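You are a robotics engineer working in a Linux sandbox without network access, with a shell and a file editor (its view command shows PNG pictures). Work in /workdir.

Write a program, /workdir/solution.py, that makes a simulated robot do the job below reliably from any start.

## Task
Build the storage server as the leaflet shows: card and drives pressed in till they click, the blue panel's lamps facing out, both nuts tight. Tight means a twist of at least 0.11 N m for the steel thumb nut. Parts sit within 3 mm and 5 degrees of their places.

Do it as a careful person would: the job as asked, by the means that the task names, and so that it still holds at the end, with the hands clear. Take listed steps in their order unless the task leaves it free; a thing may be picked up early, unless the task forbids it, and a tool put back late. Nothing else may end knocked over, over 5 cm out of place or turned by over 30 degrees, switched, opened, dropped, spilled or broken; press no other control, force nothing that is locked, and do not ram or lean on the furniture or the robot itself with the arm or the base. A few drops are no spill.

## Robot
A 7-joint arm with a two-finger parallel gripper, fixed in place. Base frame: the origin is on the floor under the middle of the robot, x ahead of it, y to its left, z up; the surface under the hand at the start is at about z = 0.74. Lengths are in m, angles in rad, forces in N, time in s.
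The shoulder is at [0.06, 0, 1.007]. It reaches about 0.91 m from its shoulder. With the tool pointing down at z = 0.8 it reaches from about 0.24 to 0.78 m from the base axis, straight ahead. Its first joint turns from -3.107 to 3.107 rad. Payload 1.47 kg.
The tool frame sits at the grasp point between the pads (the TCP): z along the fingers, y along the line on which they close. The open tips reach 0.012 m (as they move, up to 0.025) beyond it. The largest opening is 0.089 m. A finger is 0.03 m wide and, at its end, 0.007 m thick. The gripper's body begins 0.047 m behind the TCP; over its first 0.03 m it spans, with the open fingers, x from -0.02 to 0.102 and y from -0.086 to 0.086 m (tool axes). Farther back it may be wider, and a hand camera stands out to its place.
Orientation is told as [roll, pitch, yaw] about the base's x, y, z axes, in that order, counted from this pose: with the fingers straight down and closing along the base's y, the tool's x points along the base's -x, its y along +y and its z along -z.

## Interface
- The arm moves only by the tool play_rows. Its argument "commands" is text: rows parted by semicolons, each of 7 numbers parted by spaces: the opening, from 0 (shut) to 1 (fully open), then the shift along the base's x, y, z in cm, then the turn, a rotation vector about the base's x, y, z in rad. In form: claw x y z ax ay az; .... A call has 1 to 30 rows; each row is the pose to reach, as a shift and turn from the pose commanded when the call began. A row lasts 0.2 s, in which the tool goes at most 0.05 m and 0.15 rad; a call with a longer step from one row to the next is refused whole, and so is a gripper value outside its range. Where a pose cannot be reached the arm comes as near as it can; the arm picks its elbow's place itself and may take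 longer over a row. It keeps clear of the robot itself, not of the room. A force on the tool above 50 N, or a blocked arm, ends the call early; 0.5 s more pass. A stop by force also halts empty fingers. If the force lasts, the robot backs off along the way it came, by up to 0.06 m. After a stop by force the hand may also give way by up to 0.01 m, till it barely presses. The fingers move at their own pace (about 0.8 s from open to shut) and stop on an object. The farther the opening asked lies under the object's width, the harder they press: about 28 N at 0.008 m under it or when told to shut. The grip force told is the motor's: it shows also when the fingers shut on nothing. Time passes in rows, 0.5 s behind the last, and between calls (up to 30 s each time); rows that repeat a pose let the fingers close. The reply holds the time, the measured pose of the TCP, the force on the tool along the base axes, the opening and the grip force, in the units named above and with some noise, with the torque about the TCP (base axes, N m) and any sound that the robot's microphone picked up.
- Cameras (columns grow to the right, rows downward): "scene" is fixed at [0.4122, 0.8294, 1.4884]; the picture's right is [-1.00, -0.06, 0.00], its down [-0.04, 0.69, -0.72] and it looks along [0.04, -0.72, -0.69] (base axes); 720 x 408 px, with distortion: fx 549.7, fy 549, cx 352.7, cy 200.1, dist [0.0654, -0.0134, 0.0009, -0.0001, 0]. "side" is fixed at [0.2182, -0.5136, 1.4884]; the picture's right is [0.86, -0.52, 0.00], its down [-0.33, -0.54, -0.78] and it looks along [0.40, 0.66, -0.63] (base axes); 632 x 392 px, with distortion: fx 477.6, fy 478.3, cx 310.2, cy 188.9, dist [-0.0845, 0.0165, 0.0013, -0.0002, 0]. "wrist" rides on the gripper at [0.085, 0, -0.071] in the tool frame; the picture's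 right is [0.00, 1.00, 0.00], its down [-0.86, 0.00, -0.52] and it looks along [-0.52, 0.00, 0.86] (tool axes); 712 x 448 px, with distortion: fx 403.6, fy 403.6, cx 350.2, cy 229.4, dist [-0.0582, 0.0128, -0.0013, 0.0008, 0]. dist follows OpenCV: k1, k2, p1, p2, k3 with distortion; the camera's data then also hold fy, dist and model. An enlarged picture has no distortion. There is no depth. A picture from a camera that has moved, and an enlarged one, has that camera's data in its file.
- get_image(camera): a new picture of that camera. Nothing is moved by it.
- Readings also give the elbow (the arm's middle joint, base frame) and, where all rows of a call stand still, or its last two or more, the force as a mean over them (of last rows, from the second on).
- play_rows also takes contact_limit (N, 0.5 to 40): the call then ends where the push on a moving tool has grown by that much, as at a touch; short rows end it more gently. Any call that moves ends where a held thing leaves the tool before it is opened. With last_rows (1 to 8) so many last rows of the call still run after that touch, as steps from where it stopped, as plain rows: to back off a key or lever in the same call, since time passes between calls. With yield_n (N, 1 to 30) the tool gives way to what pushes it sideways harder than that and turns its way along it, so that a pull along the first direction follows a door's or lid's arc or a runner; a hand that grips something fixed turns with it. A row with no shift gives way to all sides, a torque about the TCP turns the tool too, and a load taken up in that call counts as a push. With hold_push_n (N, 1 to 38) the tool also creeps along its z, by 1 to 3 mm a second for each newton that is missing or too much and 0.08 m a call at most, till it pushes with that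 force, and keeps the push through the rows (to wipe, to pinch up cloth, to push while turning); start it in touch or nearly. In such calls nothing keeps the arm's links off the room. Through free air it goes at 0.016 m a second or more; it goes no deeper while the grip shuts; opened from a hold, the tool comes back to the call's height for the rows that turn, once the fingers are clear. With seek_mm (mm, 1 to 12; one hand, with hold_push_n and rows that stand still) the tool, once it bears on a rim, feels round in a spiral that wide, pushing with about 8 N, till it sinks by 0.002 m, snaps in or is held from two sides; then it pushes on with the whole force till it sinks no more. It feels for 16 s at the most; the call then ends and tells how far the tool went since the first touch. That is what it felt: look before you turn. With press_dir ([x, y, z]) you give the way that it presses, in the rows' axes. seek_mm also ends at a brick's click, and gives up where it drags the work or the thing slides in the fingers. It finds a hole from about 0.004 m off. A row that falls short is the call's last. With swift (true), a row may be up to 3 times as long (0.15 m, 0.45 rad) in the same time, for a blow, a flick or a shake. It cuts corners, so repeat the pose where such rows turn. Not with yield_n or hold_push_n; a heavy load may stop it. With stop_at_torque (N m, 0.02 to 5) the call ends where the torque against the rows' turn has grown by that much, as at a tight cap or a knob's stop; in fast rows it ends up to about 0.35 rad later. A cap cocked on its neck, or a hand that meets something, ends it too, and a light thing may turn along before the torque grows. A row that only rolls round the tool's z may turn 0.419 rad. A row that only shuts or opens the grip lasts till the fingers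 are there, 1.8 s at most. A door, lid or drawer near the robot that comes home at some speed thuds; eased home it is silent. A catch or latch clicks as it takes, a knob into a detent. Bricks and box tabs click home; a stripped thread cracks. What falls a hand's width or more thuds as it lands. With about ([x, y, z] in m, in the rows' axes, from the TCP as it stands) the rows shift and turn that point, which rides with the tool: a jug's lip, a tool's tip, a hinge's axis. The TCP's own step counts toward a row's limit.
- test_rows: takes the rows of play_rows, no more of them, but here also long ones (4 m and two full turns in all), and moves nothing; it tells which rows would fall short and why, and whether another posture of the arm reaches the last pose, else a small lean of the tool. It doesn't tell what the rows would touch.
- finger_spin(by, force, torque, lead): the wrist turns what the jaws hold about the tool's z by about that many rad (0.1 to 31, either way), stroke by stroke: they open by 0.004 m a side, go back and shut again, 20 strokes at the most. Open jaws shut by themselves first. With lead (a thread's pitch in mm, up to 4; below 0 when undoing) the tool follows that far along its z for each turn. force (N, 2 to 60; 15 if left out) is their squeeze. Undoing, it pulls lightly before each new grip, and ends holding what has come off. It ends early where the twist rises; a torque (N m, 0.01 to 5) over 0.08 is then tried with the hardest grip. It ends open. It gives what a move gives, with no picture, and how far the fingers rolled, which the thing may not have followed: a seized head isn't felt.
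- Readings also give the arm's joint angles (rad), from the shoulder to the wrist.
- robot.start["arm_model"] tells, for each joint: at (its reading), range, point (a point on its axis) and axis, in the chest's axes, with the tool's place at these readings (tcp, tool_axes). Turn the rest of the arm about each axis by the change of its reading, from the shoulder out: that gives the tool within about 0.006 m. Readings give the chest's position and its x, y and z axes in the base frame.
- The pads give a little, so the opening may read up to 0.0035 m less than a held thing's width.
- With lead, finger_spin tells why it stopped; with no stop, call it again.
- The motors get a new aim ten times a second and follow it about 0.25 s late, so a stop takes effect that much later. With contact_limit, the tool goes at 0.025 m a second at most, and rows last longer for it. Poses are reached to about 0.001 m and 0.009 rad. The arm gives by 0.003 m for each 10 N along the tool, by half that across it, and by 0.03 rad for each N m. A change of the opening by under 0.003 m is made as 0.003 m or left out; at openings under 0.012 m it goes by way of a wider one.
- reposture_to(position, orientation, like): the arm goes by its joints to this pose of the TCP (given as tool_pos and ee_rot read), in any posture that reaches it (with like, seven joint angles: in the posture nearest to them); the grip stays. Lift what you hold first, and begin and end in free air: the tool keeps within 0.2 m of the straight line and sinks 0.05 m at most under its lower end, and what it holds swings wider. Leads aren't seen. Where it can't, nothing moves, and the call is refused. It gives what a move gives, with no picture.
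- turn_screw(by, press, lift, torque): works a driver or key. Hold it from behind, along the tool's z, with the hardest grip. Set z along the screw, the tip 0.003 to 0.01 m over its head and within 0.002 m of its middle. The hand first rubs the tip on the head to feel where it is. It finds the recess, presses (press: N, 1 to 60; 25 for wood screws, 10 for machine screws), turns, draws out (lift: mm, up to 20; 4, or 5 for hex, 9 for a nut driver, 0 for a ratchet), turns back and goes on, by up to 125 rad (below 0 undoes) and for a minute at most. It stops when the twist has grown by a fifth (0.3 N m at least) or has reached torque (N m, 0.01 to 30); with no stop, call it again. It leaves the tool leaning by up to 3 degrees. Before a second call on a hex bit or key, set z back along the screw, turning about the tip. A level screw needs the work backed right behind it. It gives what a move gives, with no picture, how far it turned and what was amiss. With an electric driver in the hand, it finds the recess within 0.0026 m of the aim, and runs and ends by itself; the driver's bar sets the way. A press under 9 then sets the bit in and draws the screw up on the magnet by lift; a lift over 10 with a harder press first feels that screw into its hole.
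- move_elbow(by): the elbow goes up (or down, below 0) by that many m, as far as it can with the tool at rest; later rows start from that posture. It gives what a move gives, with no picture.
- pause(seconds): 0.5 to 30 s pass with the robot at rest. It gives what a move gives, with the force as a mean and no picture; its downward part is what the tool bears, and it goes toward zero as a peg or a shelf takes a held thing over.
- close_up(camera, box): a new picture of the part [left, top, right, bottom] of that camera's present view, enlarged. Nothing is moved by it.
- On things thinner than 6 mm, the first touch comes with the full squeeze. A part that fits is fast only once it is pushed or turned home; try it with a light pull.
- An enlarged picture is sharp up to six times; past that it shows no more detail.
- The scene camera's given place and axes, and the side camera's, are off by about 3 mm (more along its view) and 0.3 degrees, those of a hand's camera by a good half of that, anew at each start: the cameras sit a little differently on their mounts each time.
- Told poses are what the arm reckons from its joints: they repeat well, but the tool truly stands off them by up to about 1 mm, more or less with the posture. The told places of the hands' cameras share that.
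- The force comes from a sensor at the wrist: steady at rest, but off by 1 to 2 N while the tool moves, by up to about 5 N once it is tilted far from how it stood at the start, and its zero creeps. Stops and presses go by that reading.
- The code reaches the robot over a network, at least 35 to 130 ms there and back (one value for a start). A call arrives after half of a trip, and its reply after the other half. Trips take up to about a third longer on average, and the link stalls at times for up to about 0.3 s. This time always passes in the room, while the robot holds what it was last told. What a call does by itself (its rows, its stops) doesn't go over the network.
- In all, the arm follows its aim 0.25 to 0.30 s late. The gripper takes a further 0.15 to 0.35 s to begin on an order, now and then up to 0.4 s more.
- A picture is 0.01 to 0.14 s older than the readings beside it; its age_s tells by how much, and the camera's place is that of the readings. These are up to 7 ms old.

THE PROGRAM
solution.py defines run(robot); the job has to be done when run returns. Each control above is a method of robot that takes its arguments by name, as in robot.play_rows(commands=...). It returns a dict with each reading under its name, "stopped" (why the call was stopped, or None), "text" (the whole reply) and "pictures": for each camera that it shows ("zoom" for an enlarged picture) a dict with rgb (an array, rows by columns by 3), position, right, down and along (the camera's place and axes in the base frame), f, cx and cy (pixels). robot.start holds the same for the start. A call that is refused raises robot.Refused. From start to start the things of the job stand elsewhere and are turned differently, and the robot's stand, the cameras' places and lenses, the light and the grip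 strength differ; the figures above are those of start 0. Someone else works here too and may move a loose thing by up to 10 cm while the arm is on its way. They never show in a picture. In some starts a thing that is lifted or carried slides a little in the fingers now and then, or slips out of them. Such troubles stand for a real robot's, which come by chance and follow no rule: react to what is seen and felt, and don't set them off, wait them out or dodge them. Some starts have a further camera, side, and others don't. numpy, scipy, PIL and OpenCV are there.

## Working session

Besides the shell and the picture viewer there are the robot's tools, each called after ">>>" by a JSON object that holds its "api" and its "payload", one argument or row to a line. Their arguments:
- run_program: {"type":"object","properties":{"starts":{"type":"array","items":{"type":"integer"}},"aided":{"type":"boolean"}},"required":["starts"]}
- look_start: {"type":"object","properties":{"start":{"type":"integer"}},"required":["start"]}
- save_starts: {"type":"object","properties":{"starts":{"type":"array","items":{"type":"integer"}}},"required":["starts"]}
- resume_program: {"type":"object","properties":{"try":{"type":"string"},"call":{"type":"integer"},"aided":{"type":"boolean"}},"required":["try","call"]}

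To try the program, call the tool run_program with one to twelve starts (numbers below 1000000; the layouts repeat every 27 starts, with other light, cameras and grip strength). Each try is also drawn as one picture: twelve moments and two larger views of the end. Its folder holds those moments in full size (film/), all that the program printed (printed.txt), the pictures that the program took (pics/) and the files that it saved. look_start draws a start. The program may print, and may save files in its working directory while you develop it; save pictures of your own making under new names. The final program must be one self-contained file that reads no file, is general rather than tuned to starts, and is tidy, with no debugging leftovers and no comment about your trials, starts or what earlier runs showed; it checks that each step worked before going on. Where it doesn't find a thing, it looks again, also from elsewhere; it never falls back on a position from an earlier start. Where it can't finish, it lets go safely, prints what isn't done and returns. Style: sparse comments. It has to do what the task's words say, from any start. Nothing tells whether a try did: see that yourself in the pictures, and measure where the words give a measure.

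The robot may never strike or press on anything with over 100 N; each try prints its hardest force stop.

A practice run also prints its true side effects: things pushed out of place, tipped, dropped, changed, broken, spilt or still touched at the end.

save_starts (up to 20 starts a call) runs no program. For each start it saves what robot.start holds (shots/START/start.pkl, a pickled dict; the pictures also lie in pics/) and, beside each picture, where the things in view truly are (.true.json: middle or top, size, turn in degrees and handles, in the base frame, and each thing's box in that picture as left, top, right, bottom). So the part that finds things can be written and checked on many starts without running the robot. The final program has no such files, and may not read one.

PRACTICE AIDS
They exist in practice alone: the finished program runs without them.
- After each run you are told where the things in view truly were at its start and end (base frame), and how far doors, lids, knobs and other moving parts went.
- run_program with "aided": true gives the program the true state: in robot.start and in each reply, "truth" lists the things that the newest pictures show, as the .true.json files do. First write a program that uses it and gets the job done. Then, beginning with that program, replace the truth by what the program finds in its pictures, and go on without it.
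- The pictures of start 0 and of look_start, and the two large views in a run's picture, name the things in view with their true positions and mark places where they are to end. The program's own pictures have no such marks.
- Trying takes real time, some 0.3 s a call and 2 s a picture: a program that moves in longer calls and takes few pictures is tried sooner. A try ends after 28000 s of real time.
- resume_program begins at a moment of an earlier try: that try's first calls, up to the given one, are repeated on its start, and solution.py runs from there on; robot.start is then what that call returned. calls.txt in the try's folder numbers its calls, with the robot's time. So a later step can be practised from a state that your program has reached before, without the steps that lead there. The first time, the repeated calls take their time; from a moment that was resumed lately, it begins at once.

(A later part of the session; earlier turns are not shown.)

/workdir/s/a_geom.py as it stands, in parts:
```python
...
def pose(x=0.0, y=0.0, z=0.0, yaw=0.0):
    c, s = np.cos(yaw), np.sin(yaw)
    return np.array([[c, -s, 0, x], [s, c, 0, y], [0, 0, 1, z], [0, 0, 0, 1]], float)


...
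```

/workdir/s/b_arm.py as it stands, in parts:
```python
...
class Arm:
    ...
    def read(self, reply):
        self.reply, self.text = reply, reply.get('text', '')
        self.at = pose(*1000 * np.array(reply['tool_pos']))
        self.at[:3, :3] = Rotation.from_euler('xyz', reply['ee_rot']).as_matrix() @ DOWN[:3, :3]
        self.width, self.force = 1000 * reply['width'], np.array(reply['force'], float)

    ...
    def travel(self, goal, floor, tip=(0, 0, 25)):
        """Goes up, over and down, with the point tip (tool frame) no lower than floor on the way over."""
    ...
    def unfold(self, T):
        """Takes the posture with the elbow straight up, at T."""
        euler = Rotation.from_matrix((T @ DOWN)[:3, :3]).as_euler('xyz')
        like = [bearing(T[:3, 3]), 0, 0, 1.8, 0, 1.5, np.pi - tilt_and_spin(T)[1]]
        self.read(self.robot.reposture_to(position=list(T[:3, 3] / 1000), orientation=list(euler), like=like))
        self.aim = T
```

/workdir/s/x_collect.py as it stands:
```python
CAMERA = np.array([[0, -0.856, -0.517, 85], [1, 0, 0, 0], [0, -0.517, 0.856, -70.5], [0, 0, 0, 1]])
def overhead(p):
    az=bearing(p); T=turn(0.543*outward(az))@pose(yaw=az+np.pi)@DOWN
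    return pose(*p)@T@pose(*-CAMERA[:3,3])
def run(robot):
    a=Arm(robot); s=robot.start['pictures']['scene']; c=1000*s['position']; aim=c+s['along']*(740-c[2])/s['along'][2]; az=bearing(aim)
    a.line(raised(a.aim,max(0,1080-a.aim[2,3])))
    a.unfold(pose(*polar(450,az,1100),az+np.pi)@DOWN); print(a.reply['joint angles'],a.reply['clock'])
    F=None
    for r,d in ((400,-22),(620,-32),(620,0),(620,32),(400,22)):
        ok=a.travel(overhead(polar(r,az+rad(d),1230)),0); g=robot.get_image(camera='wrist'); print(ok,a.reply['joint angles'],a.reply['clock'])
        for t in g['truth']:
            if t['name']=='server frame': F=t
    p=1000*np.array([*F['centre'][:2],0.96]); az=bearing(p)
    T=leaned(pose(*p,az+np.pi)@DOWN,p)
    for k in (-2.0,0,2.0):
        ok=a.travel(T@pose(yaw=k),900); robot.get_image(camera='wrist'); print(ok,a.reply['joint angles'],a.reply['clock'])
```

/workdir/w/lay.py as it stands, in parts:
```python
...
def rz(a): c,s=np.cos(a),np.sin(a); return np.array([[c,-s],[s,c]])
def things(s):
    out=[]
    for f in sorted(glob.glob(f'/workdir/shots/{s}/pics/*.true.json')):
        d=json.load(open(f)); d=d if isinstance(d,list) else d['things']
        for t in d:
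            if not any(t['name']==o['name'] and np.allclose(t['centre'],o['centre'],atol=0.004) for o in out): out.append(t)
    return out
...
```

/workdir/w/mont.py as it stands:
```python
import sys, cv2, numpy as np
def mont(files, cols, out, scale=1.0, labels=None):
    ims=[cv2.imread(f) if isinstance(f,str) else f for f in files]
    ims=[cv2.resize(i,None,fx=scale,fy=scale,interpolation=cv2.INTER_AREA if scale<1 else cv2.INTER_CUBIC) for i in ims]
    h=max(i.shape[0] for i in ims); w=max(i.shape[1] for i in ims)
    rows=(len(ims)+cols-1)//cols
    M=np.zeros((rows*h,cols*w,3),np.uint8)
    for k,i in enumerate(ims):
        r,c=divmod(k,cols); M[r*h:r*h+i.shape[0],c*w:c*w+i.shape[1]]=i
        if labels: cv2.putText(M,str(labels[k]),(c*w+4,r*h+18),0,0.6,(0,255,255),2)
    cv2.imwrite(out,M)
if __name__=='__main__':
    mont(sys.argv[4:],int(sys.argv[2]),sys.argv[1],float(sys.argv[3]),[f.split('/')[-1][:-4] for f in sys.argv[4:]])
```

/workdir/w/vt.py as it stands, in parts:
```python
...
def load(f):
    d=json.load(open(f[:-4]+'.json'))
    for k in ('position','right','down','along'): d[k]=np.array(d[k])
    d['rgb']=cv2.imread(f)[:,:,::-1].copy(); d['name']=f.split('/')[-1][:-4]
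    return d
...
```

>>> {"api": "run_program", "payload": {
  "starts": [27,37],
  "aided": true
}}

```text
start 27: the program ran to its end; ended at 34 s after 18 calls; force stops 0; side effects: none; picture: runs/015_start27/film.png
truly, at the start (base frame, m): server frame middle [0.692, 0.154, 0.807], turned 0.0 degrees; server fan middle [0.722, 0.406, 0.788], turned -88.0 degrees; dust screen middle [0.725, 0.312, 0.796], turned -88.0 degrees; drive comb middle [0.348, 0.31, 0.748], turned -98.0 degrees; front panel middle [0.655, -0.074, 0.803], turned -89.0 degrees; vented panel middle [0.692, -0.074, 0.803], turned -89.0 degrees; side panel middle [0.729, -0.073, 0.803], turned -89.0 degrees; side panel middle [0.766, -0.073, 0.803], turned -89.0 degrees; server lid middle [0.533, -0.084, 0.754], turned 0.0 degrees; hard drive middle [0.621, 0.422, 0.798], turned -88.0 degrees; hard drive middle [0.623, 0.378, 0.798], turned -88.0 degrees; hard drive middle [0.624, 0.334, 0.798], turned -88.0 degrees; hard drive middle [0.626, 0.29, 0.798], turned -88.0 degrees; controller card middle [0.53, 0.353, 0.777], turned -88.0 degrees; steel thumb nut middle [0.435, -0.051, 0.747], turned 114.0 degrees; steel thumb nut middle [0.5, 0.205, 0.747], turned -40.0 degrees
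truly, at the end (base frame, m): server frame middle [0.692, 0.154, 0.807], turned 0.0 degrees; server fan middle [0.722, 0.406, 0.788], turned -88.0 degrees; dust screen middle [0.725, 0.312, 0.796], turned -88.0 degrees; drive comb middle [0.348, 0.31, 0.748], turned -98.0 degrees; front panel middle [0.655, -0.074, 0.803], turned -89.0 degrees; vented panel middle [0.692, -0.074, 0.803], turned -89.0 degrees; side panel middle [0.729, -0.073, 0.803], turned -89.0 degrees; side panel middle [0.766, -0.073, 0.803], turned -89.0 degrees; server lid middle [0.533, -0.084, 0.754], turned 0.0 degrees; hard drive middle [0.621, 0.422, 0.798], turned -88.0 degrees; hard drive middle [0.623, 0.378, 0.798], turned -88.0 degrees; hard drive middle [0.624, 0.334, 0.798], turned -88.0 degrees; hard drive middle [0.626, 0.29, 0.798], turned -88.0 degrees; controller card middle [0.53, 0.353, 0.777], turned -88.0 degrees; steel thumb nut middle [0.435, -0.051, 0.747], turned 114.0 degrees; steel thumb nut middle [0.5, 0.205, 0.747], turned -40.0 degrees
[0.264, -0.093, -0.035, 1.765, -0.002, 1.468, 0.002] 4.3
True [0.023, -0.817, -0.12, 2.454, -0.152, 0.963, 0.12] 6.5
True [-0.007, -0.047, -0.316, 1.852, -0.021, 0.789, 0.012] 9.3
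True [0.251, -0.044, -0.023, 1.848, 0.0, 0.794, -0.002] 12.7
True [0.511, -0.044, 0.271, 1.845, 0.012, 0.796, -0.005] 16.0
True [0.497, -0.813, 0.077, 2.457, 0.098, 0.955, -0.079] 18.7
True [0.361, 0.684, -0.204, 1.103, 0.131, 1.368, -2.063] 23.7
True [0.576, 0.735, -0.578, 1.11, 0.382, 1.395, -0.187] 28.6
True [0.712, 0.829, -0.869, 1.089, 0.602, 1.461, 1.723] 33.6

start 37: the program ran to its end; ended at 33 s after 18 calls; force stops 0; side effects: none; picture: runs/015_start37/film.png
truly, at the start (base frame, m): server frame middle [0.208, -0.564, 0.807], turned 171.0 degrees; server fan middle [0.447, -0.681, 0.788], turned -179.0 degrees; dust screen middle [0.353, -0.682, 0.796], turned -179.0 degrees; drive comb middle [0.151, -0.282, 0.748], turned -49.0 degrees; front panel middle [-0.015, -0.612, 0.803], turned 180.0 degrees; vented panel middle [-0.015, -0.649, 0.803], turned 180.0 degrees; side panel middle [-0.015, -0.686, 0.803], turned -180.0 degrees; side panel middle [-0.015, -0.723, 0.803], turned 180.0 degrees; server lid middle [-0.008, -0.417, 0.754], turned -25.0 degrees; hard drive middle [0.465, -0.58, 0.798], turned -179.0 degrees; hard drive middle [0.421, -0.581, 0.798], turned -179.0 degrees; hard drive middle [0.377, -0.581, 0.798], turned -179.0 degrees; hard drive middle [0.333, -0.582, 0.798], turned -179.0 degrees; controller card middle [0.398, -0.487, 0.777], turned -179.0 degrees; steel thumb nut middle [0.1, -0.64, 0.747], turned -41.0 degrees; steel thumb nut middle [0.01, -0.567, 0.747], turned 7.0 degrees
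truly, at the end (base frame, m): server frame middle [0.208, -0.564, 0.807], turned 171.0 degrees; server fan middle [0.447, -0.681, 0.788], turned -179.0 degrees; dust screen middle [0.353, -0.682, 0.796], turned -179.0 degrees; drive comb middle [0.151, -0.282, 0.748], turned -49.0 degrees; front panel middle [-0.015, -0.612, 0.803], turned 180.0 degrees; vented panel middle [-0.015, -0.649, 0.803], turned 180.0 degrees; side panel middle [-0.015, -0.686, 0.803], turned -180.0 degrees; side panel middle [-0.015, -0.723, 0.803], turned 180.0 degrees; server lid middle [-0.008, -0.417, 0.754], turned -25.0 degrees; hard drive middle [0.465, -0.58, 0.798], turned -179.0 degrees; hard drive middle [0.421, -0.581, 0.798], turned -179.0 degrees; hard drive middle [0.377, -0.581, 0.798], turned -179.0 degrees; hard drive middle [0.333, -0.582, 0.798], turned -179.0 degrees; controller card middle [0.398, -0.487, 0.777], turned -179.0 degrees; steel thumb nut middle [0.1, -0.64, 0.747], turned -41.0 degrees; steel thumb nut middle [0.01, -0.567, 0.747], turned 7.0 degrees
[-1.529, -0.089, -0.066, 1.756, -0.005, 1.478, 0.005] 3.5
True [-1.738, -0.824, -0.164, 2.454, -0.208, 0.969, 0.164] 5.7
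True [-1.698, -0.049, -0.449, 1.85, -0.031, 0.792, 0.019] 8.5
True [-1.368, -0.044, -0.223, 1.847, -0.012, 0.796, 0.012] 11.8
True [-1.18, -0.045, 0.138, 1.852, 0.009, 0.789, -0.003] 15.1
True [-1.496, -0.829, 0.19, 2.452, 0.239, 0.976, -0.194] 18.3
True [-1.37, 0.391, 0.072, 1.548, -0.033, 1.204, -1.976] 23.2
True [-1.122, 0.4, -0.234, 1.546, 0.093, 1.208, -0.059] 28.2
True [-0.909, 0.433, -0.506, 1.546, 0.218, 1.22, 1.859] 33.1
```

```bash
cd /workdir; ls runs/015_start37/pics; python3 w/mont.py w/m1.png 3 0.8 $(ls runs/015_start37/pics/*wrist.png | tail -8)
```

```text
000_scene.json
000_scene.png
000_side.json
000_side.png
000_wrist.json
000_wrist.png
005_wrist.json
005_wrist.png
007_wrist.json
007_wrist.png
010_wrist.json
010_wrist.png
012_wrist.json
012_wrist.png
015_wrist.json
015_wrist.png
017_wrist.json
017_wrist.png
020_wrist.json
020_wrist.png
023_wrist.json
023_wrist.png
```

View /workdir/w/m1.png

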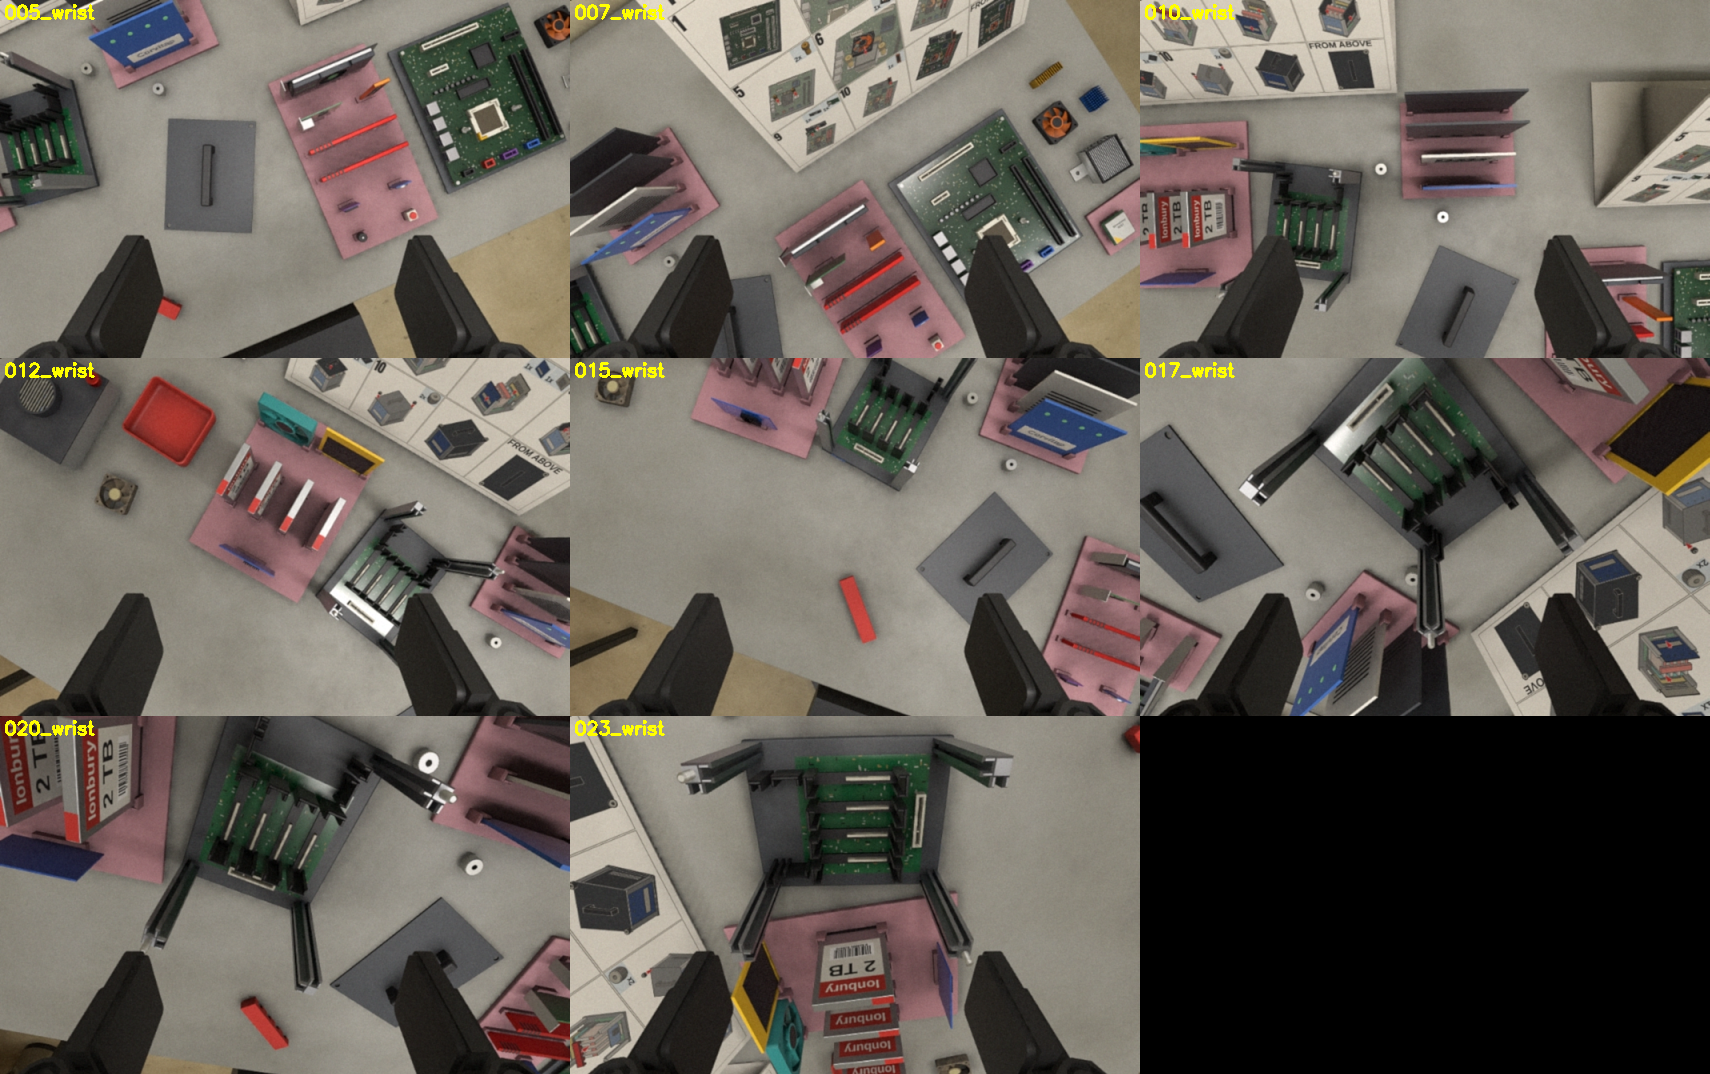

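```bash
cd /workdir/s && python3 - <<'E'
s=open('x_collect.py').read()
s=s[:s.index("    for k in (-2.0")]+'''    a.travel(T,900)
    for k in (-2.1,0,2.1):
        a.unfold(T@pose(yaw=k)); robot.get_image(camera='wrist')
    print(a.reply['joint angles'],a.reply['clock'])
'''
s=s.replace("print(ok,a.reply['joint angles'],a.reply['clock'])","").replace("print(a.reply['joint angles'],a.reply['clock'])\n    F","\n    F")
open('x_collect.py','w').write(s)
E
cat a_geom.py b_arm.py x_collect.py > ../solution.py
```

```text
(no output)
```

>>> {"api": "run_program", "payload": {
  "starts": [28,29,30,34,38,39,41,42,44,47,48,53],
  "aided": true
}}

```text
start 28: the program ran to its end; ended at 31 s after 19 calls; force stops 0; side effects: none; picture: runs/016_start28/film.png
truly, at the start (base frame, m): server frame middle [0.668, 0.099, 0.807], turned -99.0 degrees; server fan middle [0.748, 0.384, 0.788], turned -90.0 degrees; dust screen middle [0.748, 0.29, 0.796], turned -90.0 degrees; drive comb middle [0.382, 0.248, 0.748], turned 114.0 degrees; front panel middle [0.632, -0.138, 0.803], turned -84.0 degrees; vented panel middle [0.669, -0.134, 0.803], turned -84.0 degrees; side panel middle [0.706, -0.13, 0.803], turned -84.0 degrees; side panel middle [0.742, -0.126, 0.803], turned -84.0 degrees; server lid middle [0.417, -0.068, 0.754], turned -164.0 degrees; hard drive middle [0.648, 0.403, 0.798], turned -90.0 degrees; hard drive middle [0.648, 0.359, 0.798], turned -90.0 degrees; hard drive middle [0.648, 0.315, 0.798], turned -90.0 degrees; hard drive middle [0.648, 0.271, 0.798], turned -90.0 degrees; controller card middle [0.554, 0.337, 0.777], turned -90.0 degrees; steel thumb nut middle [0.54, 0.068, 0.747], turned 173.0 degrees; steel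 thumb nut middle [0.541, 0.005, 0.747], turned 72.0 degrees
truly, at the end (base frame, m): server frame middle [0.668, 0.099, 0.807], turned -99.0 degrees; server fan middle [0.748, 0.384, 0.788], turned -90.0 degrees; dust screen middle [0.748, 0.29, 0.796], turned -90.0 degrees; drive comb middle [0.382, 0.248, 0.748], turned 114.0 degrees; front panel middle [0.632, -0.138, 0.803], turned -84.0 degrees; vented panel middle [0.669, -0.134, 0.803], turned -84.0 degrees; side panel middle [0.706, -0.13, 0.803], turned -84.0 degrees; side panel middle [0.742, -0.126, 0.803], turned -84.0 degrees; server lid middle [0.417, -0.068, 0.754], turned -164.0 degrees; hard drive middle [0.648, 0.403, 0.798], turned -90.0 degrees; hard drive middle [0.648, 0.359, 0.798], turned -90.0 degrees; hard drive middle [0.648, 0.315, 0.798], turned -90.0 degrees; hard drive middle [0.648, 0.271, 0.798], turned -90.0 degrees; controller card middle [0.554, 0.337, 0.777], turned -90.0 degrees; steel thumb nut middle [0.54, 0.068, 0.747], turned 173.0 degrees; steel thumb nut middle [0.541, 0.005, 0.747], turned 72.0 degrees
[0.183, 0.517, -0.028, 1.36, 0.016, 1.267, 2.093] 31.4

start 29: the program ran to its end; ended at 31 s after 19 calls; force stops 0; side effects: none; picture: runs/016_start29/film.png
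truly, at the start (base frame, m): server frame middle [0.605, 0.212, 0.807], turned -96.0 degrees; server fan middle [0.675, 0.452, 0.788], turned -93.0 degrees; dust screen middle [0.671, 0.358, 0.796], turned -93.0 degrees; drive comb middle [0.388, 0.181, 0.748], turned -50.0 degrees; front panel middle [0.66, -0.016, 0.803], turned -90.0 degrees; vented panel middle [0.697, -0.016, 0.803], turned -90.0 degrees; side panel middle [0.734, -0.016, 0.803], turned -90.0 degrees; side panel middle [0.771, -0.016, 0.803], turned -90.0 degrees; server lid middle [0.548, -0.018, 0.754], turned 1.0 degrees; hard drive middle [0.576, 0.475, 0.798], turned -93.0 degrees; hard drive middle [0.574, 0.431, 0.798], turned -93.0 degrees; hard drive middle [0.572, 0.387, 0.798], turned -93.0 degrees; hard drive middle [0.57, 0.343, 0.798], turned -93.0 degrees; controller card middle [0.479, 0.413, 0.777], turned -93.0 degrees; steel thumb nut middle [0.458, 0.138, 0.747], turned 114.0 degrees; steel thumb nut middle [0.748, 0.256, 0.747], turned 129.0 degrees
truly, at the end (base frame, m): server frame middle [0.605, 0.212, 0.807], turned -96.0 degrees; server fan middle [0.675, 0.452, 0.788], turned -93.0 degrees; dust screen middle [0.671, 0.358, 0.796], turned -93.0 degrees; drive comb middle [0.388, 0.181, 0.748], turned -50.0 degrees; front panel middle [0.66, -0.016, 0.803], turned -90.0 degrees; vented panel middle [0.697, -0.016, 0.803], turned -90.0 degrees; side panel middle [0.734, -0.016, 0.803], turned -90.0 degrees; side panel middle [0.771, -0.016, 0.803], turned -90.0 degrees; server lid middle [0.548, -0.018, 0.754], turned 1.0 degrees; hard drive middle [0.576, 0.475, 0.798], turned -93.0 degrees; hard drive middle [0.574, 0.431, 0.798], turned -93.0 degrees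; hard drive middle [0.572, 0.387, 0.798], turned -93.0 degrees; hard drive middle [0.57, 0.343, 0.798], turned -93.0 degrees; controller card middle [0.479, 0.413, 0.777], turned -93.0 degrees; steel thumb nut middle [0.458, 0.138, 0.747], turned 114.0 degrees; steel thumb nut middle [0.748, 0.256, 0.747], turned 129.0 degrees
[0.414, 0.394, -0.052, 1.543, 0.023, 1.204, 2.091] 30.8

start 30: the program ran to its end; ended at 32 s after 19 calls; force stops 0; side effects: none; picture: runs/016_start30/film.png
truly, at the start (base frame, m): server frame middle [0.685, 0.09, 0.807], turned 177.0 degrees; server fan middle [0.686, 0.354, 0.788], turned -94.0 degrees; dust screen middle [0.68, 0.26, 0.796], turned -94.0 degrees; drive comb middle [0.514, 0.137, 0.748], turned -142.0 degrees; front panel middle [0.706, -0.127, 0.803], turned -93.0 degrees; vented panel middle [0.743, -0.129, 0.803], turned -93.0 degrees; side panel middle [0.78, -0.131, 0.803], turned -93.0 degrees; side panel middle [0.817, -0.133, 0.803], turned -93.0 degrees; server lid middle [0.591, -0.125, 0.754], turned 0.0 degrees; hard drive middle [0.587, 0.379, 0.798], turned -94.0 degrees; hard drive middle [0.585, 0.335, 0.798], turned -94.0 degrees; hard drive middle [0.582, 0.291, 0.798], turned -94.0 degrees; hard drive middle [0.579, 0.247, 0.798], turned -94.0 degrees; controller card middle [0.49, 0.319, 0.777], turned -94.0 degrees; steel thumb nut middle [0.536, 0.0, 0.747], turned -69.0 degrees; steel thumb nut middle [0.469, 0.039, 0.747], turned -147.0 degrees
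truly, at the end (base frame, m): server frame middle [0.685, 0.09, 0.807], turned 177.0 degrees; server fan middle [0.686, 0.354, 0.788], turned -94.0 degrees; dust screen middle [0.68, 0.26, 0.796], turned -94.0 degrees; drive comb middle [0.514, 0.137, 0.748], turned -142.0 degrees; front panel middle [0.706, -0.127, 0.803], turned -93.0 degrees; vented panel middle [0.743, -0.129, 0.803], turned -93.0 degrees; side panel middle [0.78, -0.131, 0.803], turned -93.0 degrees; side panel middle [0.817, -0.133, 0.803], turned -93.0 degrees; server lid middle [0.591, -0.125, 0.754], turned 0.0 degrees; hard drive middle [0.587, 0.379, 0.798], turned -94.0 degrees; hard drive middle [0.585, 0.335, 0.798], turned -94.0 degrees; hard drive middle [0.582, 0.291, 0.798], turned -94.0 degrees; hard drive middle [0.579, 0.247, 0.798], turned -94.0 degrees; controller card middle [0.49, 0.319, 0.777], turned -94.0 degrees; steel thumb nut middle [0.536, 0.0, 0.747], turned -69.0 degrees; steel thumb nut middle [0.469, 0.039, 0.747], turned -147.0 degrees
[0.162, 0.583, -0.026, 1.255, 0.014, 1.304, 2.094] 31.4

start 34: the program ran to its end; ended at 34 s after 19 calls; force stops 0; side effects: none; picture: runs/016_start34/film.png
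truly, at the start (base frame, m): server frame middle [0.667, 0.038, 0.807], turned -76.0 degrees; server fan middle [0.744, 0.309, 0.788], turned -92.0 degrees; dust screen middle [0.74, 0.215, 0.796], turned -92.0 degrees; drive comb middle [0.478, 0.257, 0.748], turned 84.0 degrees; front panel middle [0.705, -0.165, 0.803], turned -89.0 degrees; vented panel middle [0.742, -0.164, 0.803], turned -89.0 degrees; side panel middle [0.779, -0.163, 0.803], turned -89.0 degrees; side panel middle [0.816, -0.162, 0.803], turned -89.0 degrees; server lid middle [0.577, -0.171, 0.754], turned 6.0 degrees; hard drive middle [0.645, 0.331, 0.798], turned -92.0 degrees; hard drive middle [0.643, 0.287, 0.798], turned -92.0 degrees; hard drive middle [0.641, 0.244, 0.798], turned -92.0 degrees; hard drive middle [0.639, 0.2, 0.798], turned -92.0 degrees; controller card middle [0.548, 0.269, 0.777], turned -92.0 degrees; steel thumb nut middle [0.54, 0.025, 0.747], turned -170.0 degrees; steel thumb nut middle [0.452, 0.072, 0.747], turned -147.0 degrees
truly, at the end (base frame, m): server frame middle [0.667, 0.038, 0.807], turned -76.0 degrees; server fan middle [0.744, 0.309, 0.788], turned -92.0 degrees; dust screen middle [0.74, 0.215, 0.796], turned -92.0 degrees; drive comb middle [0.478, 0.257, 0.748], turned 84.0 degrees; front panel middle [0.705, -0.165, 0.803], turned -89.0 degrees; vented panel middle [0.742, -0.164, 0.803], turned -89.0 degrees; side panel middle [0.779, -0.163, 0.803], turned -89.0 degrees; side panel middle [0.816, -0.162, 0.803], turned -89.0 degrees; server lid middle [0.577, -0.171, 0.754], turned 6.0 degrees; hard drive middle [0.645, 0.331, 0.798], turned -92.0 degrees; hard drive middle [0.643, 0.287, 0.798], turned -92.0 degrees; hard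 drive middle [0.641, 0.244, 0.798], turned -92.0 degrees; hard drive middle [0.639, 0.2, 0.798], turned -92.0 degrees; controller card middle [0.548, 0.269, 0.777], turned -92.0 degrees; steel thumb nut middle [0.54, 0.025, 0.747], turned -170.0 degrees; steel thumb nut middle [0.452, 0.072, 0.747], turned -147.0 degrees
[0.094, 0.483, -0.042, 1.41, 0.019, 1.246, 2.091] 33.6

start 38: the program ran to its end; ended at 31 s after 19 calls; force stops 0; side effects: none; picture: runs/016_start38/film.png
truly, at the start (base frame, m): server frame middle [0.628, 0.126, 0.807], turned -100.0 degrees; server fan middle [0.657, 0.416, 0.788], turned -76.0 degrees; dust screen middle [0.679, 0.325, 0.796], turned -76.0 degrees; drive comb middle [0.416, 0.02, 0.748], turned 112.0 degrees; front panel middle [0.662, -0.065, 0.803], turned -90.0 degrees; vented panel middle [0.699, -0.065, 0.803], turned -90.0 degrees; side panel middle [0.736, -0.065, 0.803], turned -90.0 degrees; side panel middle [0.773, -0.065, 0.803], turned -90.0 degrees; server lid middle [0.55, -0.065, 0.754], turned 0.0 degrees; hard drive middle [0.555, 0.411, 0.798], turned -76.0 degrees; hard drive middle [0.566, 0.368, 0.798], turned -76.0 degrees; hard drive middle [0.576, 0.325, 0.798], turned -76.0 degrees; hard drive middle [0.587, 0.283, 0.798], turned -76.0 degrees; controller card middle [0.48, 0.325, 0.777], turned -76.0 degrees; steel thumb nut middle [0.759, 0.142, 0.747], turned 159.0 degrees; steel thumb nut middle [0.501, 0.144, 0.747], turned 97.0 degrees
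truly, at the end (base frame, m): server frame middle [0.628, 0.126, 0.807], turned -100.0 degrees; server fan middle [0.657, 0.416, 0.788], turned -76.0 degrees; dust screen middle [0.679, 0.325, 0.796], turned -76.0 degrees; drive comb middle [0.416, 0.02, 0.748], turned 112.0 degrees; front panel middle [0.662, -0.065, 0.803], turned -90.0 degrees; vented panel middle [0.699, -0.065, 0.803], turned -90.0 degrees; side panel middle [0.736, -0.065, 0.803], turned -90.0 degrees; side panel middle [0.773, -0.065, 0.803], turned -90.0 degrees; server lid middle [0.55, -0.065, 0.754], turned 0.0 degrees; hard drive middle [0.555, 0.411, 0.798], turned -76.0 degrees; hard drive middle [0.566, 0.368, 0.798], turned -76.0 degrees; hard drive middle [0.576, 0.325, 0.798], turned -76.0 degrees; hard drive middle [0.587, 0.283, 0.798], turned -76.0 degrees; controller card middle [0.48, 0.325, 0.777], turned -76.0 degrees; steel thumb nut middle [0.759, 0.142, 0.747], turned 159.0 degrees; steel thumb nut middle [0.501, 0.144, 0.747], turned 97.0 degrees
[0.237, 0.384, -0.024, 1.559, 0.009, 1.199, 2.094] 30.9

start 39: the program ran to its end; ended at 33 s after 19 calls; force stops 0; side effects: none; picture: runs/016_start39/film.png
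truly, at the start (base frame, m): server frame middle [0.741, 0.057, 0.807], turned 90.0 degrees; server fan middle [0.746, 0.286, 0.788], turned -90.0 degrees; dust screen middle [0.746, 0.192, 0.796], turned -90.0 degrees; drive comb middle [0.624, -0.047, 0.748], turned -174.0 degrees; front panel middle [0.679, -0.231, 0.803], turned -85.0 degrees; vented panel middle [0.716, -0.228, 0.803], turned -85.0 degrees; side panel middle [0.753, -0.224, 0.803], turned -85.0 degrees; side panel middle [0.79, -0.221, 0.803], turned -85.0 degrees; server lid middle [0.485, -0.134, 0.754], turned 2.0 degrees; hard drive middle [0.646, 0.304, 0.798], turned -90.0 degrees; hard drive middle [0.646, 0.26, 0.798], turned -90.0 degrees; hard drive middle [0.646, 0.216, 0.798], turned -90.0 degrees; hard drive middle [0.646, 0.172, 0.798], turned -90.0 degrees; controller card middle [0.552, 0.238, 0.777], turned -90.0 degrees; steel thumb nut middle [0.598, 0.109, 0.747], turned -118.0 degrees; steel thumb nut middle [0.629, 0.028, 0.747], turned -121.0 degrees
truly, at the end (base frame, m): server frame middle [0.741, 0.057, 0.807], turned 90.0 degrees; server fan middle [0.746, 0.286, 0.788], turned -90.0 degrees; dust screen middle [0.746, 0.192, 0.796], turned -90.0 degrees; drive comb middle [0.624, -0.047, 0.748], turned -174.0 degrees; front panel middle [0.679, -0.231, 0.803], turned -85.0 degrees; vented panel middle [0.716, -0.228, 0.803], turned -85.0 degrees; side panel middle [0.753, -0.224, 0.803], turned -85.0 degrees; side panel middle [0.79, -0.221, 0.803], turned -85.0 degrees; server lid middle [0.485, -0.134, 0.754], turned 2.0 degrees; hard drive middle [0.646, 0.304, 0.798], turned -90.0 degrees; hard drive middle [0.646, 0.26, 0.798], turned -90.0 degrees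; hard drive middle [0.646, 0.216, 0.798], turned -90.0 degrees; hard drive middle [0.646, 0.172, 0.798], turned -90.0 degrees; controller card middle [0.552, 0.238, 0.777], turned -90.0 degrees; steel thumb nut middle [0.598, 0.109, 0.747], turned -118.0 degrees; steel thumb nut middle [0.629, 0.028, 0.747], turned -121.0 degrees
[0.138, 0.899, -0.133, 0.73, 0.105, 1.52, 2.066] 32.6

start 41: the program ran to its end; ended at 31 s after 19 calls; force stops 0; side effects: none; picture: runs/016_start41/film.png
truly, at the start (base frame, m): server frame middle [0.664, 0.158, 0.807], turned -86.0 degrees; server fan middle [0.73, 0.405, 0.788], turned -88.0 degrees; dust screen middle [0.734, 0.311, 0.796], turned -88.0 degrees; drive comb middle [0.38, 0.239, 0.748], turned -81.0 degrees; front panel middle [0.64, -0.076, 0.803], turned -94.0 degrees; vented panel middle [0.677, -0.079, 0.803], turned -94.0 degrees; side panel middle [0.713, -0.082, 0.803], turned -94.0 degrees; side panel middle [0.75, -0.084, 0.803], turned -94.0 degrees; server lid middle [0.512, -0.088, 0.754], turned 179.0 degrees; hard drive middle [0.629, 0.42, 0.798], turned -88.0 degrees; hard drive middle [0.631, 0.376, 0.798], turned -88.0 degrees; hard drive middle [0.633, 0.332, 0.798], turned -88.0 degrees; hard drive middle [0.635, 0.288, 0.798], turned -88.0 degrees; controller card middle [0.538, 0.35, 0.777], turned -88.0 degrees; steel thumb nut middle [0.559, 0.057, 0.747], turned -85.0 degrees; steel thumb nut middle [0.916, -0.06, 0.747], turned 158.0 degrees
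truly, at the end (base frame, m): server frame middle [0.664, 0.158, 0.807], turned -86.0 degrees; server fan middle [0.73, 0.405, 0.788], turned -88.0 degrees; dust screen middle [0.734, 0.311, 0.796], turned -88.0 degrees; drive comb middle [0.38, 0.239, 0.748], turned -81.0 degrees; front panel middle [0.64, -0.076, 0.803], turned -94.0 degrees; vented panel middle [0.677, -0.079, 0.803], turned -94.0 degrees; side panel middle [0.713, -0.082, 0.803], turned -94.0 degrees; side panel middle [0.75, -0.084, 0.803], turned -94.0 degrees; server lid middle [0.512, -0.088, 0.754], turned 179.0 degrees; hard drive middle [0.629, 0.42, 0.798], turned -88.0 degrees; hard drive middle [0.631, 0.376, 0.798], turned -88.0 degrees; hard drive middle [0.633, 0.332, 0.798], turned -88.0 degrees; hard drive middle [0.635, 0.288, 0.798], turned -88.0 degrees; controller card middle [0.538, 0.35, 0.777], turned -88.0 degrees; steel thumb nut middle [0.559, 0.057, 0.747], turned -85.0 degrees; steel thumb nut middle [0.916, -0.06, 0.747], turned 158.0 degrees
[0.278, 0.548, -0.031, 1.312, 0.017, 1.279, 2.094] 31.3

start 42: the program ran to its end; ended at 31 s after 19 calls; force stops 0; side effects: none; picture: runs/016_start42/film.png
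truly, at the start (base frame, m): server frame middle [0.598, 0.158, 0.807], turned -95.0 degrees; server fan middle [0.73, 0.421, 0.788], turned -89.0 degrees; dust screen middle [0.732, 0.327, 0.796], turned -89.0 degrees; drive comb middle [0.355, 0.104, 0.748], turned -49.0 degrees; front panel middle [0.624, -0.068, 0.803], turned -95.0 degrees; vented panel middle [0.661, -0.071, 0.803], turned -95.0 degrees; side panel middle [0.698, -0.074, 0.803], turned -95.0 degrees; side panel middle [0.735, -0.078, 0.803], turned -95.0 degrees; server lid middle [0.435, -0.066, 0.754], turned 95.0 degrees; hard drive middle [0.63, 0.438, 0.798], turned -89.0 degrees; hard drive middle [0.631, 0.394, 0.798], turned -89.0 degrees; hard drive middle [0.631, 0.35, 0.798], turned -89.0 degrees; hard drive middle [0.632, 0.306, 0.798], turned -89.0 degrees; controller card middle [0.537, 0.371, 0.777], turned -89.0 degrees; steel thumb nut middle [0.448, 0.045, 0.747], turned -62.0 degrees; steel thumb nut middle [0.71, 0.054, 0.747], turned 58.0 degrees
truly, at the end (base frame, m): server frame middle [0.598, 0.158, 0.807], turned -95.0 degrees; server fan middle [0.73, 0.421, 0.788], turned -89.0 degrees; dust screen middle [0.732, 0.327, 0.796], turned -89.0 degrees; drive comb middle [0.355, 0.104, 0.748], turned -49.0 degrees; front panel middle [0.624, -0.068, 0.803], turned -95.0 degrees; vented panel middle [0.661, -0.071, 0.803], turned -95.0 degrees; side panel middle [0.698, -0.074, 0.803], turned -95.0 degrees; side panel middle [0.735, -0.078, 0.803], turned -95.0 degrees; server lid middle [0.435, -0.066, 0.754], turned 95.0 degrees; hard drive middle [0.63, 0.438, 0.798], turned -89.0 degrees; hard drive middle [0.631, 0.394, 0.798], turned -89.0 degrees; hard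 drive middle [0.631, 0.35, 0.798], turned -89.0 degrees; hard drive middle [0.632, 0.306, 0.798], turned -89.0 degrees; controller card middle [0.537, 0.371, 0.777], turned -89.0 degrees; steel thumb nut middle [0.448, 0.045, 0.747], turned -62.0 degrees; steel thumb nut middle [0.71, 0.054, 0.747], turned 58.0 degrees
[0.389, 0.312, -0.12, 1.665, 0.042, 1.166, 2.073] 30.8

start 44: the program ran to its end; ended at 32 s after 19 calls; force stops 0; side effects: none; picture: runs/016_start44/film.png
truly, at the start (base frame, m): server frame middle [0.661, 0.209, 0.807], turned 94.0 degrees; server fan middle [0.634, 0.477, 0.788], turned -90.0 degrees; dust screen middle [0.635, 0.383, 0.796], turned -90.0 degrees; drive comb middle [0.387, 0.182, 0.748], turned -112.0 degrees; front panel middle [0.593, -0.001, 0.803], turned -86.0 degrees; vented panel middle [0.63, 0.002, 0.803], turned -86.0 degrees; side panel middle [0.667, 0.005, 0.803], turned -86.0 degrees; side panel middle [0.704, 0.008, 0.803], turned -86.0 degrees; server lid middle [0.415, -0.047, 0.754], turned 98.0 degrees; hard drive middle [0.534, 0.495, 0.798], turned -90.0 degrees; hard drive middle [0.534, 0.451, 0.798], turned -90.0 degrees; hard drive middle [0.534, 0.407, 0.798], turned -90.0 degrees; hard drive middle [0.535, 0.363, 0.798], turned -90.0 degrees; controller card middle [0.441, 0.429, 0.777], turned -90.0 degrees; steel thumb nut middle [0.514, 0.206, 0.747], turned 28.0 degrees; steel thumb nut middle [0.543, 0.307, 0.747], turned 95.0 degrees
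truly, at the end (base frame, m): server frame middle [0.661, 0.209, 0.807], turned 94.0 degrees; server fan middle [0.634, 0.477, 0.788], turned -90.0 degrees; dust screen middle [0.635, 0.383, 0.796], turned -90.0 degrees; drive comb middle [0.387, 0.182, 0.748], turned -112.0 degrees; front panel middle [0.593, -0.001, 0.803], turned -86.0 degrees; vented panel middle [0.63, 0.002, 0.803], turned -86.0 degrees; side panel middle [0.667, 0.005, 0.803], turned -86.0 degrees; side panel middle [0.704, 0.008, 0.803], turned -86.0 degrees; server lid middle [0.415, -0.047, 0.754], turned 98.0 degrees; hard drive middle [0.534, 0.495, 0.798], turned -90.0 degrees; hard drive middle [0.534, 0.451, 0.798], turned -90.0 degrees; hard drive middle [0.534, 0.407, 0.798], turned -90.0 degrees; hard drive middle [0.535, 0.363, 0.798], turned -90.0 degrees; controller card middle [0.441, 0.429, 0.777], turned -90.0 degrees; steel thumb nut middle [0.514, 0.206, 0.747], turned 28.0 degrees; steel thumb nut middle [0.543, 0.307, 0.747], turned 95.0 degrees
[0.365, 0.6, -0.047, 1.229, 0.03, 1.311, 2.086] 31.8

start 47: the program ran to its end; ended at 32 s after 19 calls; force stops 0; side effects: none; picture: runs/016_start47/film.png
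truly, at the start (base frame, m): server frame middle [0.209, -0.576, 0.807], turned 173.0 degrees; server fan middle [0.466, -0.677, 0.788], turned -176.0 degrees; dust screen middle [0.372, -0.684, 0.796], turned -176.0 degrees; drive comb middle [0.314, -0.356, 0.748], turned 154.0 degrees; front panel middle [-0.015, -0.612, 0.803], turned -180.0 degrees; vented panel middle [-0.015, -0.649, 0.803], turned -180.0 degrees; side panel middle [-0.015, -0.686, 0.803], turned -180.0 degrees; side panel middle [-0.015, -0.723, 0.803], turned -180.0 degrees; server lid middle [0.013, -0.468, 0.754], turned -96.0 degrees; hard drive middle [0.477, -0.576, 0.798], turned -176.0 degrees; hard drive middle [0.433, -0.579, 0.798], turned -176.0 degrees; hard drive middle [0.389, -0.583, 0.798], turned -176.0 degrees; hard drive middle [0.345, -0.586, 0.798], turned -176.0 degrees; controller card middle [0.404, -0.488, 0.777], turned -176.0 degrees; steel thumb nut middle [0.135, -0.406, 0.747], turned -170.0 degrees; steel thumb nut middle [0.099, -0.627, 0.747], turned -145.0 degrees
truly, at the end (base frame, m): server frame middle [0.209, -0.576, 0.807], turned 173.0 degrees; server fan middle [0.466, -0.677, 0.788], turned -176.0 degrees; dust screen middle [0.372, -0.684, 0.796], turned -176.0 degrees; drive comb middle [0.314, -0.356, 0.748], turned 154.0 degrees; front panel middle [-0.015, -0.612, 0.803], turned -180.0 degrees; vented panel middle [-0.015, -0.649, 0.803], turned -180.0 degrees; side panel middle [-0.015, -0.686, 0.803], turned -180.0 degrees; side panel middle [-0.015, -0.723, 0.803], turned -180.0 degrees; server lid middle [0.013, -0.468, 0.754], turned -96.0 degrees; hard drive middle [0.477, -0.576, 0.798], turned -176.0 degrees; hard drive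 middle [0.433, -0.579, 0.798], turned -176.0 degrees; hard drive middle [0.389, -0.583, 0.798], turned -176.0 degrees; hard drive middle [0.345, -0.586, 0.798], turned -176.0 degrees; controller card middle [0.404, -0.488, 0.777], turned -176.0 degrees; steel thumb nut middle [0.135, -0.406, 0.747], turned -170.0 degrees; steel thumb nut middle [0.099, -0.627, 0.747], turned -145.0 degrees
[-1.262, 0.433, -0.072, 1.487, 0.031, 1.222, 2.084] 32.3

start 48: the program ran to its end; ended at 32 s after 19 calls; force stops 0; side effects: none; picture: runs/016_start48/film.png
truly, at the start (base frame, m): server frame middle [0.705, 0.087, 0.807], turned -83.0 degrees; server fan middle [0.703, 0.356, 0.788], turned -81.0 degrees; dust screen middle [0.717, 0.264, 0.796], turned -81.0 degrees; drive comb middle [0.48, 0.059, 0.748], turned 8.0 degrees; front panel middle [0.702, -0.126, 0.803], turned -90.0 degrees; vented panel middle [0.739, -0.126, 0.803], turned -90.0 degrees; side panel middle [0.776, -0.126, 0.803], turned -90.0 degrees; side panel middle [0.813, -0.126, 0.803], turned -90.0 degrees; server lid middle [0.584, -0.101, 0.754], turned 6.0 degrees; hard drive middle [0.601, 0.36, 0.798], turned -81.0 degrees; hard drive middle [0.608, 0.317, 0.798], turned -81.0 degrees; hard drive middle [0.615, 0.273, 0.798], turned -81.0 degrees; hard drive middle [0.621, 0.23, 0.798], turned -81.0 degrees; controller card middle [0.519, 0.281, 0.777], turned -81.0 degrees; steel thumb nut middle [0.573, 0.043, 0.747], turned 61.0 degrees; steel thumb nut middle [0.528, 0.107, 0.747], turned -86.0 degrees
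truly, at the end (base frame, m): server frame middle [0.705, 0.087, 0.807], turned -83.0 degrees; server fan middle [0.703, 0.356, 0.788], turned -81.0 degrees; dust screen middle [0.717, 0.264, 0.796], turned -81.0 degrees; drive comb middle [0.48, 0.059, 0.748], turned 8.0 degrees; front panel middle [0.702, -0.126, 0.803], turned -90.0 degrees; vented panel middle [0.739, -0.126, 0.803], turned -90.0 degrees; side panel middle [0.776, -0.126, 0.803], turned -90.0 degrees; side panel middle [0.813, -0.126, 0.803], turned -90.0 degrees; server lid middle [0.584, -0.101, 0.754], turned 6.0 degrees; hard drive middle [0.601, 0.36, 0.798], turned -81.0 degrees; hard drive middle [0.608, 0.317, 0.798], turned -81.0 degrees; hard drive middle [0.615, 0.273, 0.798], turned -81.0 degrees; hard drive middle [0.621, 0.23, 0.798], turned -81.0 degrees; controller card middle [0.519, 0.281, 0.777], turned -81.0 degrees; steel thumb nut middle [0.573, 0.043, 0.747], turned 61.0 degrees; steel thumb nut middle [0.528, 0.107, 0.747], turned -86.0 degrees
[0.192, 0.675, -0.094, 1.108, 0.059, 1.36, 2.073] 32.0

start 53: the program ran to its end; ended at 31 s after 19 calls; force stops 0; side effects: none; picture: runs/016_start53/film.png
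truly, at the start (base frame, m): server frame middle [0.245, -0.628, 0.807], turned 86.0 degrees; server fan middle [0.497, -0.642, 0.788], turned 175.0 degrees; dust screen middle [0.404, -0.634, 0.796], turned 175.0 degrees; drive comb middle [0.183, -0.309, 0.748], turned 22.0 degrees; front panel middle [0.052, -0.604, 0.803], turned 179.0 degrees; vented panel middle [0.051, -0.641, 0.803], turned 179.0 degrees; side panel middle [0.051, -0.678, 0.803], turned 179.0 degrees; side panel middle [0.05, -0.715, 0.803], turned 179.0 degrees; server lid middle [0.036, -0.449, 0.754], turned -86.0 degrees; hard drive middle [0.525, -0.544, 0.798], turned 175.0 degrees; hard drive middle [0.481, -0.54, 0.798], turned 175.0 degrees; hard drive middle [0.437, -0.536, 0.798], turned 175.0 degrees; hard drive middle [0.393, -0.532, 0.798], turned 175.0 degrees; controller card middle [0.467, -0.445, 0.777], turned 175.0 degrees; steel thumb nut middle [0.126, -0.553, 0.747], turned -11.0 degrees; steel thumb nut middle [0.272, -0.468, 0.747], turned -124.0 degrees
truly, at the end (base frame, m): server frame middle [0.245, -0.628, 0.807], turned 86.0 degrees; server fan middle [0.497, -0.642, 0.788], turned 175.0 degrees; dust screen middle [0.404, -0.634, 0.796], turned 175.0 degrees; drive comb middle [0.183, -0.309, 0.748], turned 22.0 degrees; front panel middle [0.052, -0.604, 0.803], turned 179.0 degrees; vented panel middle [0.051, -0.641, 0.803], turned 179.0 degrees; side panel middle [0.051, -0.678, 0.803], turned 179.0 degrees; side panel middle [0.05, -0.715, 0.803], turned 179.0 degrees; server lid middle [0.036, -0.449, 0.754], turned -86.0 degrees; hard drive middle [0.525, -0.544, 0.798], turned 175.0 degrees; hard drive middle [0.481, -0.54, 0.798], turned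 175.0 degrees; hard drive middle [0.437, -0.536, 0.798], turned 175.0 degrees; hard drive middle [0.393, -0.532, 0.798], turned 175.0 degrees; controller card middle [0.467, -0.445, 0.777], turned 175.0 degrees; steel thumb nut middle [0.126, -0.553, 0.747], turned -11.0 degrees; steel thumb nut middle [0.272, -0.468, 0.747], turned -124.0 degrees
[-1.257, 0.693, -0.045, 1.079, 0.031, 1.368, 2.082] 31.2
```

```bash
cd /workdir/s; cat > off.py <<'E'
import sys,glob,json,numpy as np,cv2
sys.path.insert(0,'/workdir/w')
from mont import mont
import lay
def raw(f):
    d=json.load(open(f[:-4]+'.json'))
    for k in ('position','right','down','along'): d[k]=np.array(d[k])
    d['rgb']=cv2.imread(f)[:,:,::-1].copy(); d['name']=f.split('/')[-1][:-4]; return d
def files(run): return [f for f in sorted(glob.glob(f'/workdir/runs/{run}/pics/*_wrist.png')) if '/000_' not in f]
SETS=[d.split('/')[-1] for d in sorted(glob.glob('/workdir/runs/01[56]_*'))]
def truth(run):
    s=int(run.split('start')[1])%27; T=lay.things(s); g=lambda n:[t for t in T if t['name']==n]
    P=lambda t:(np.array(t['centre'][:2])*1000,np.radians(t['yaw'])); o={}
    c,y=P(g('server fan')[0]); o['A']=(c-lay.rz(y)@[-47,88],y)
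    c,y=P(g('front panel')[0]); o['B']=(c-lay.rz(y)@[0,-55.5],y)
    for k,n in (('frame','server frame'),('lid','server lid'),('comb','drive comb')):
        if g(n): o[k]=P(g(n)[0])
    o['nuts']=[P(t)[0] for t in g('steel thumb nut')]
    return o
E
python3 - <<'E'
from off import *
ims=[]
for r in SETS:
    F=files(r); ims.append(cv2.imread(F[3])[:,60:652])
    a=cv2.imread(F[2]).reshape(-1,3); print(r,np.median(a,0)[::-1])
mont(ims,4,'m1.png',0.8,SETS)
E
```

```text
015_start27 [121. 114. 109.]
015_start37 [140. 128. 120.]
016_start28 [134. 125. 120.]
016_start29 [125. 120. 113.]
016_start30 [131. 122. 116.]
016_start34 [130. 110.  98.]
016_start38 [141. 135. 130.]
016_start39 [122. 112. 110.]
016_start41 [139. 127. 122.]
016_start42 [121. 119. 121.]
016_start44 [163. 161. 152.]
016_start47 [136. 126. 118.]
016_start48 [116. 107. 101.]
016_start53 [131. 123. 120.]
```

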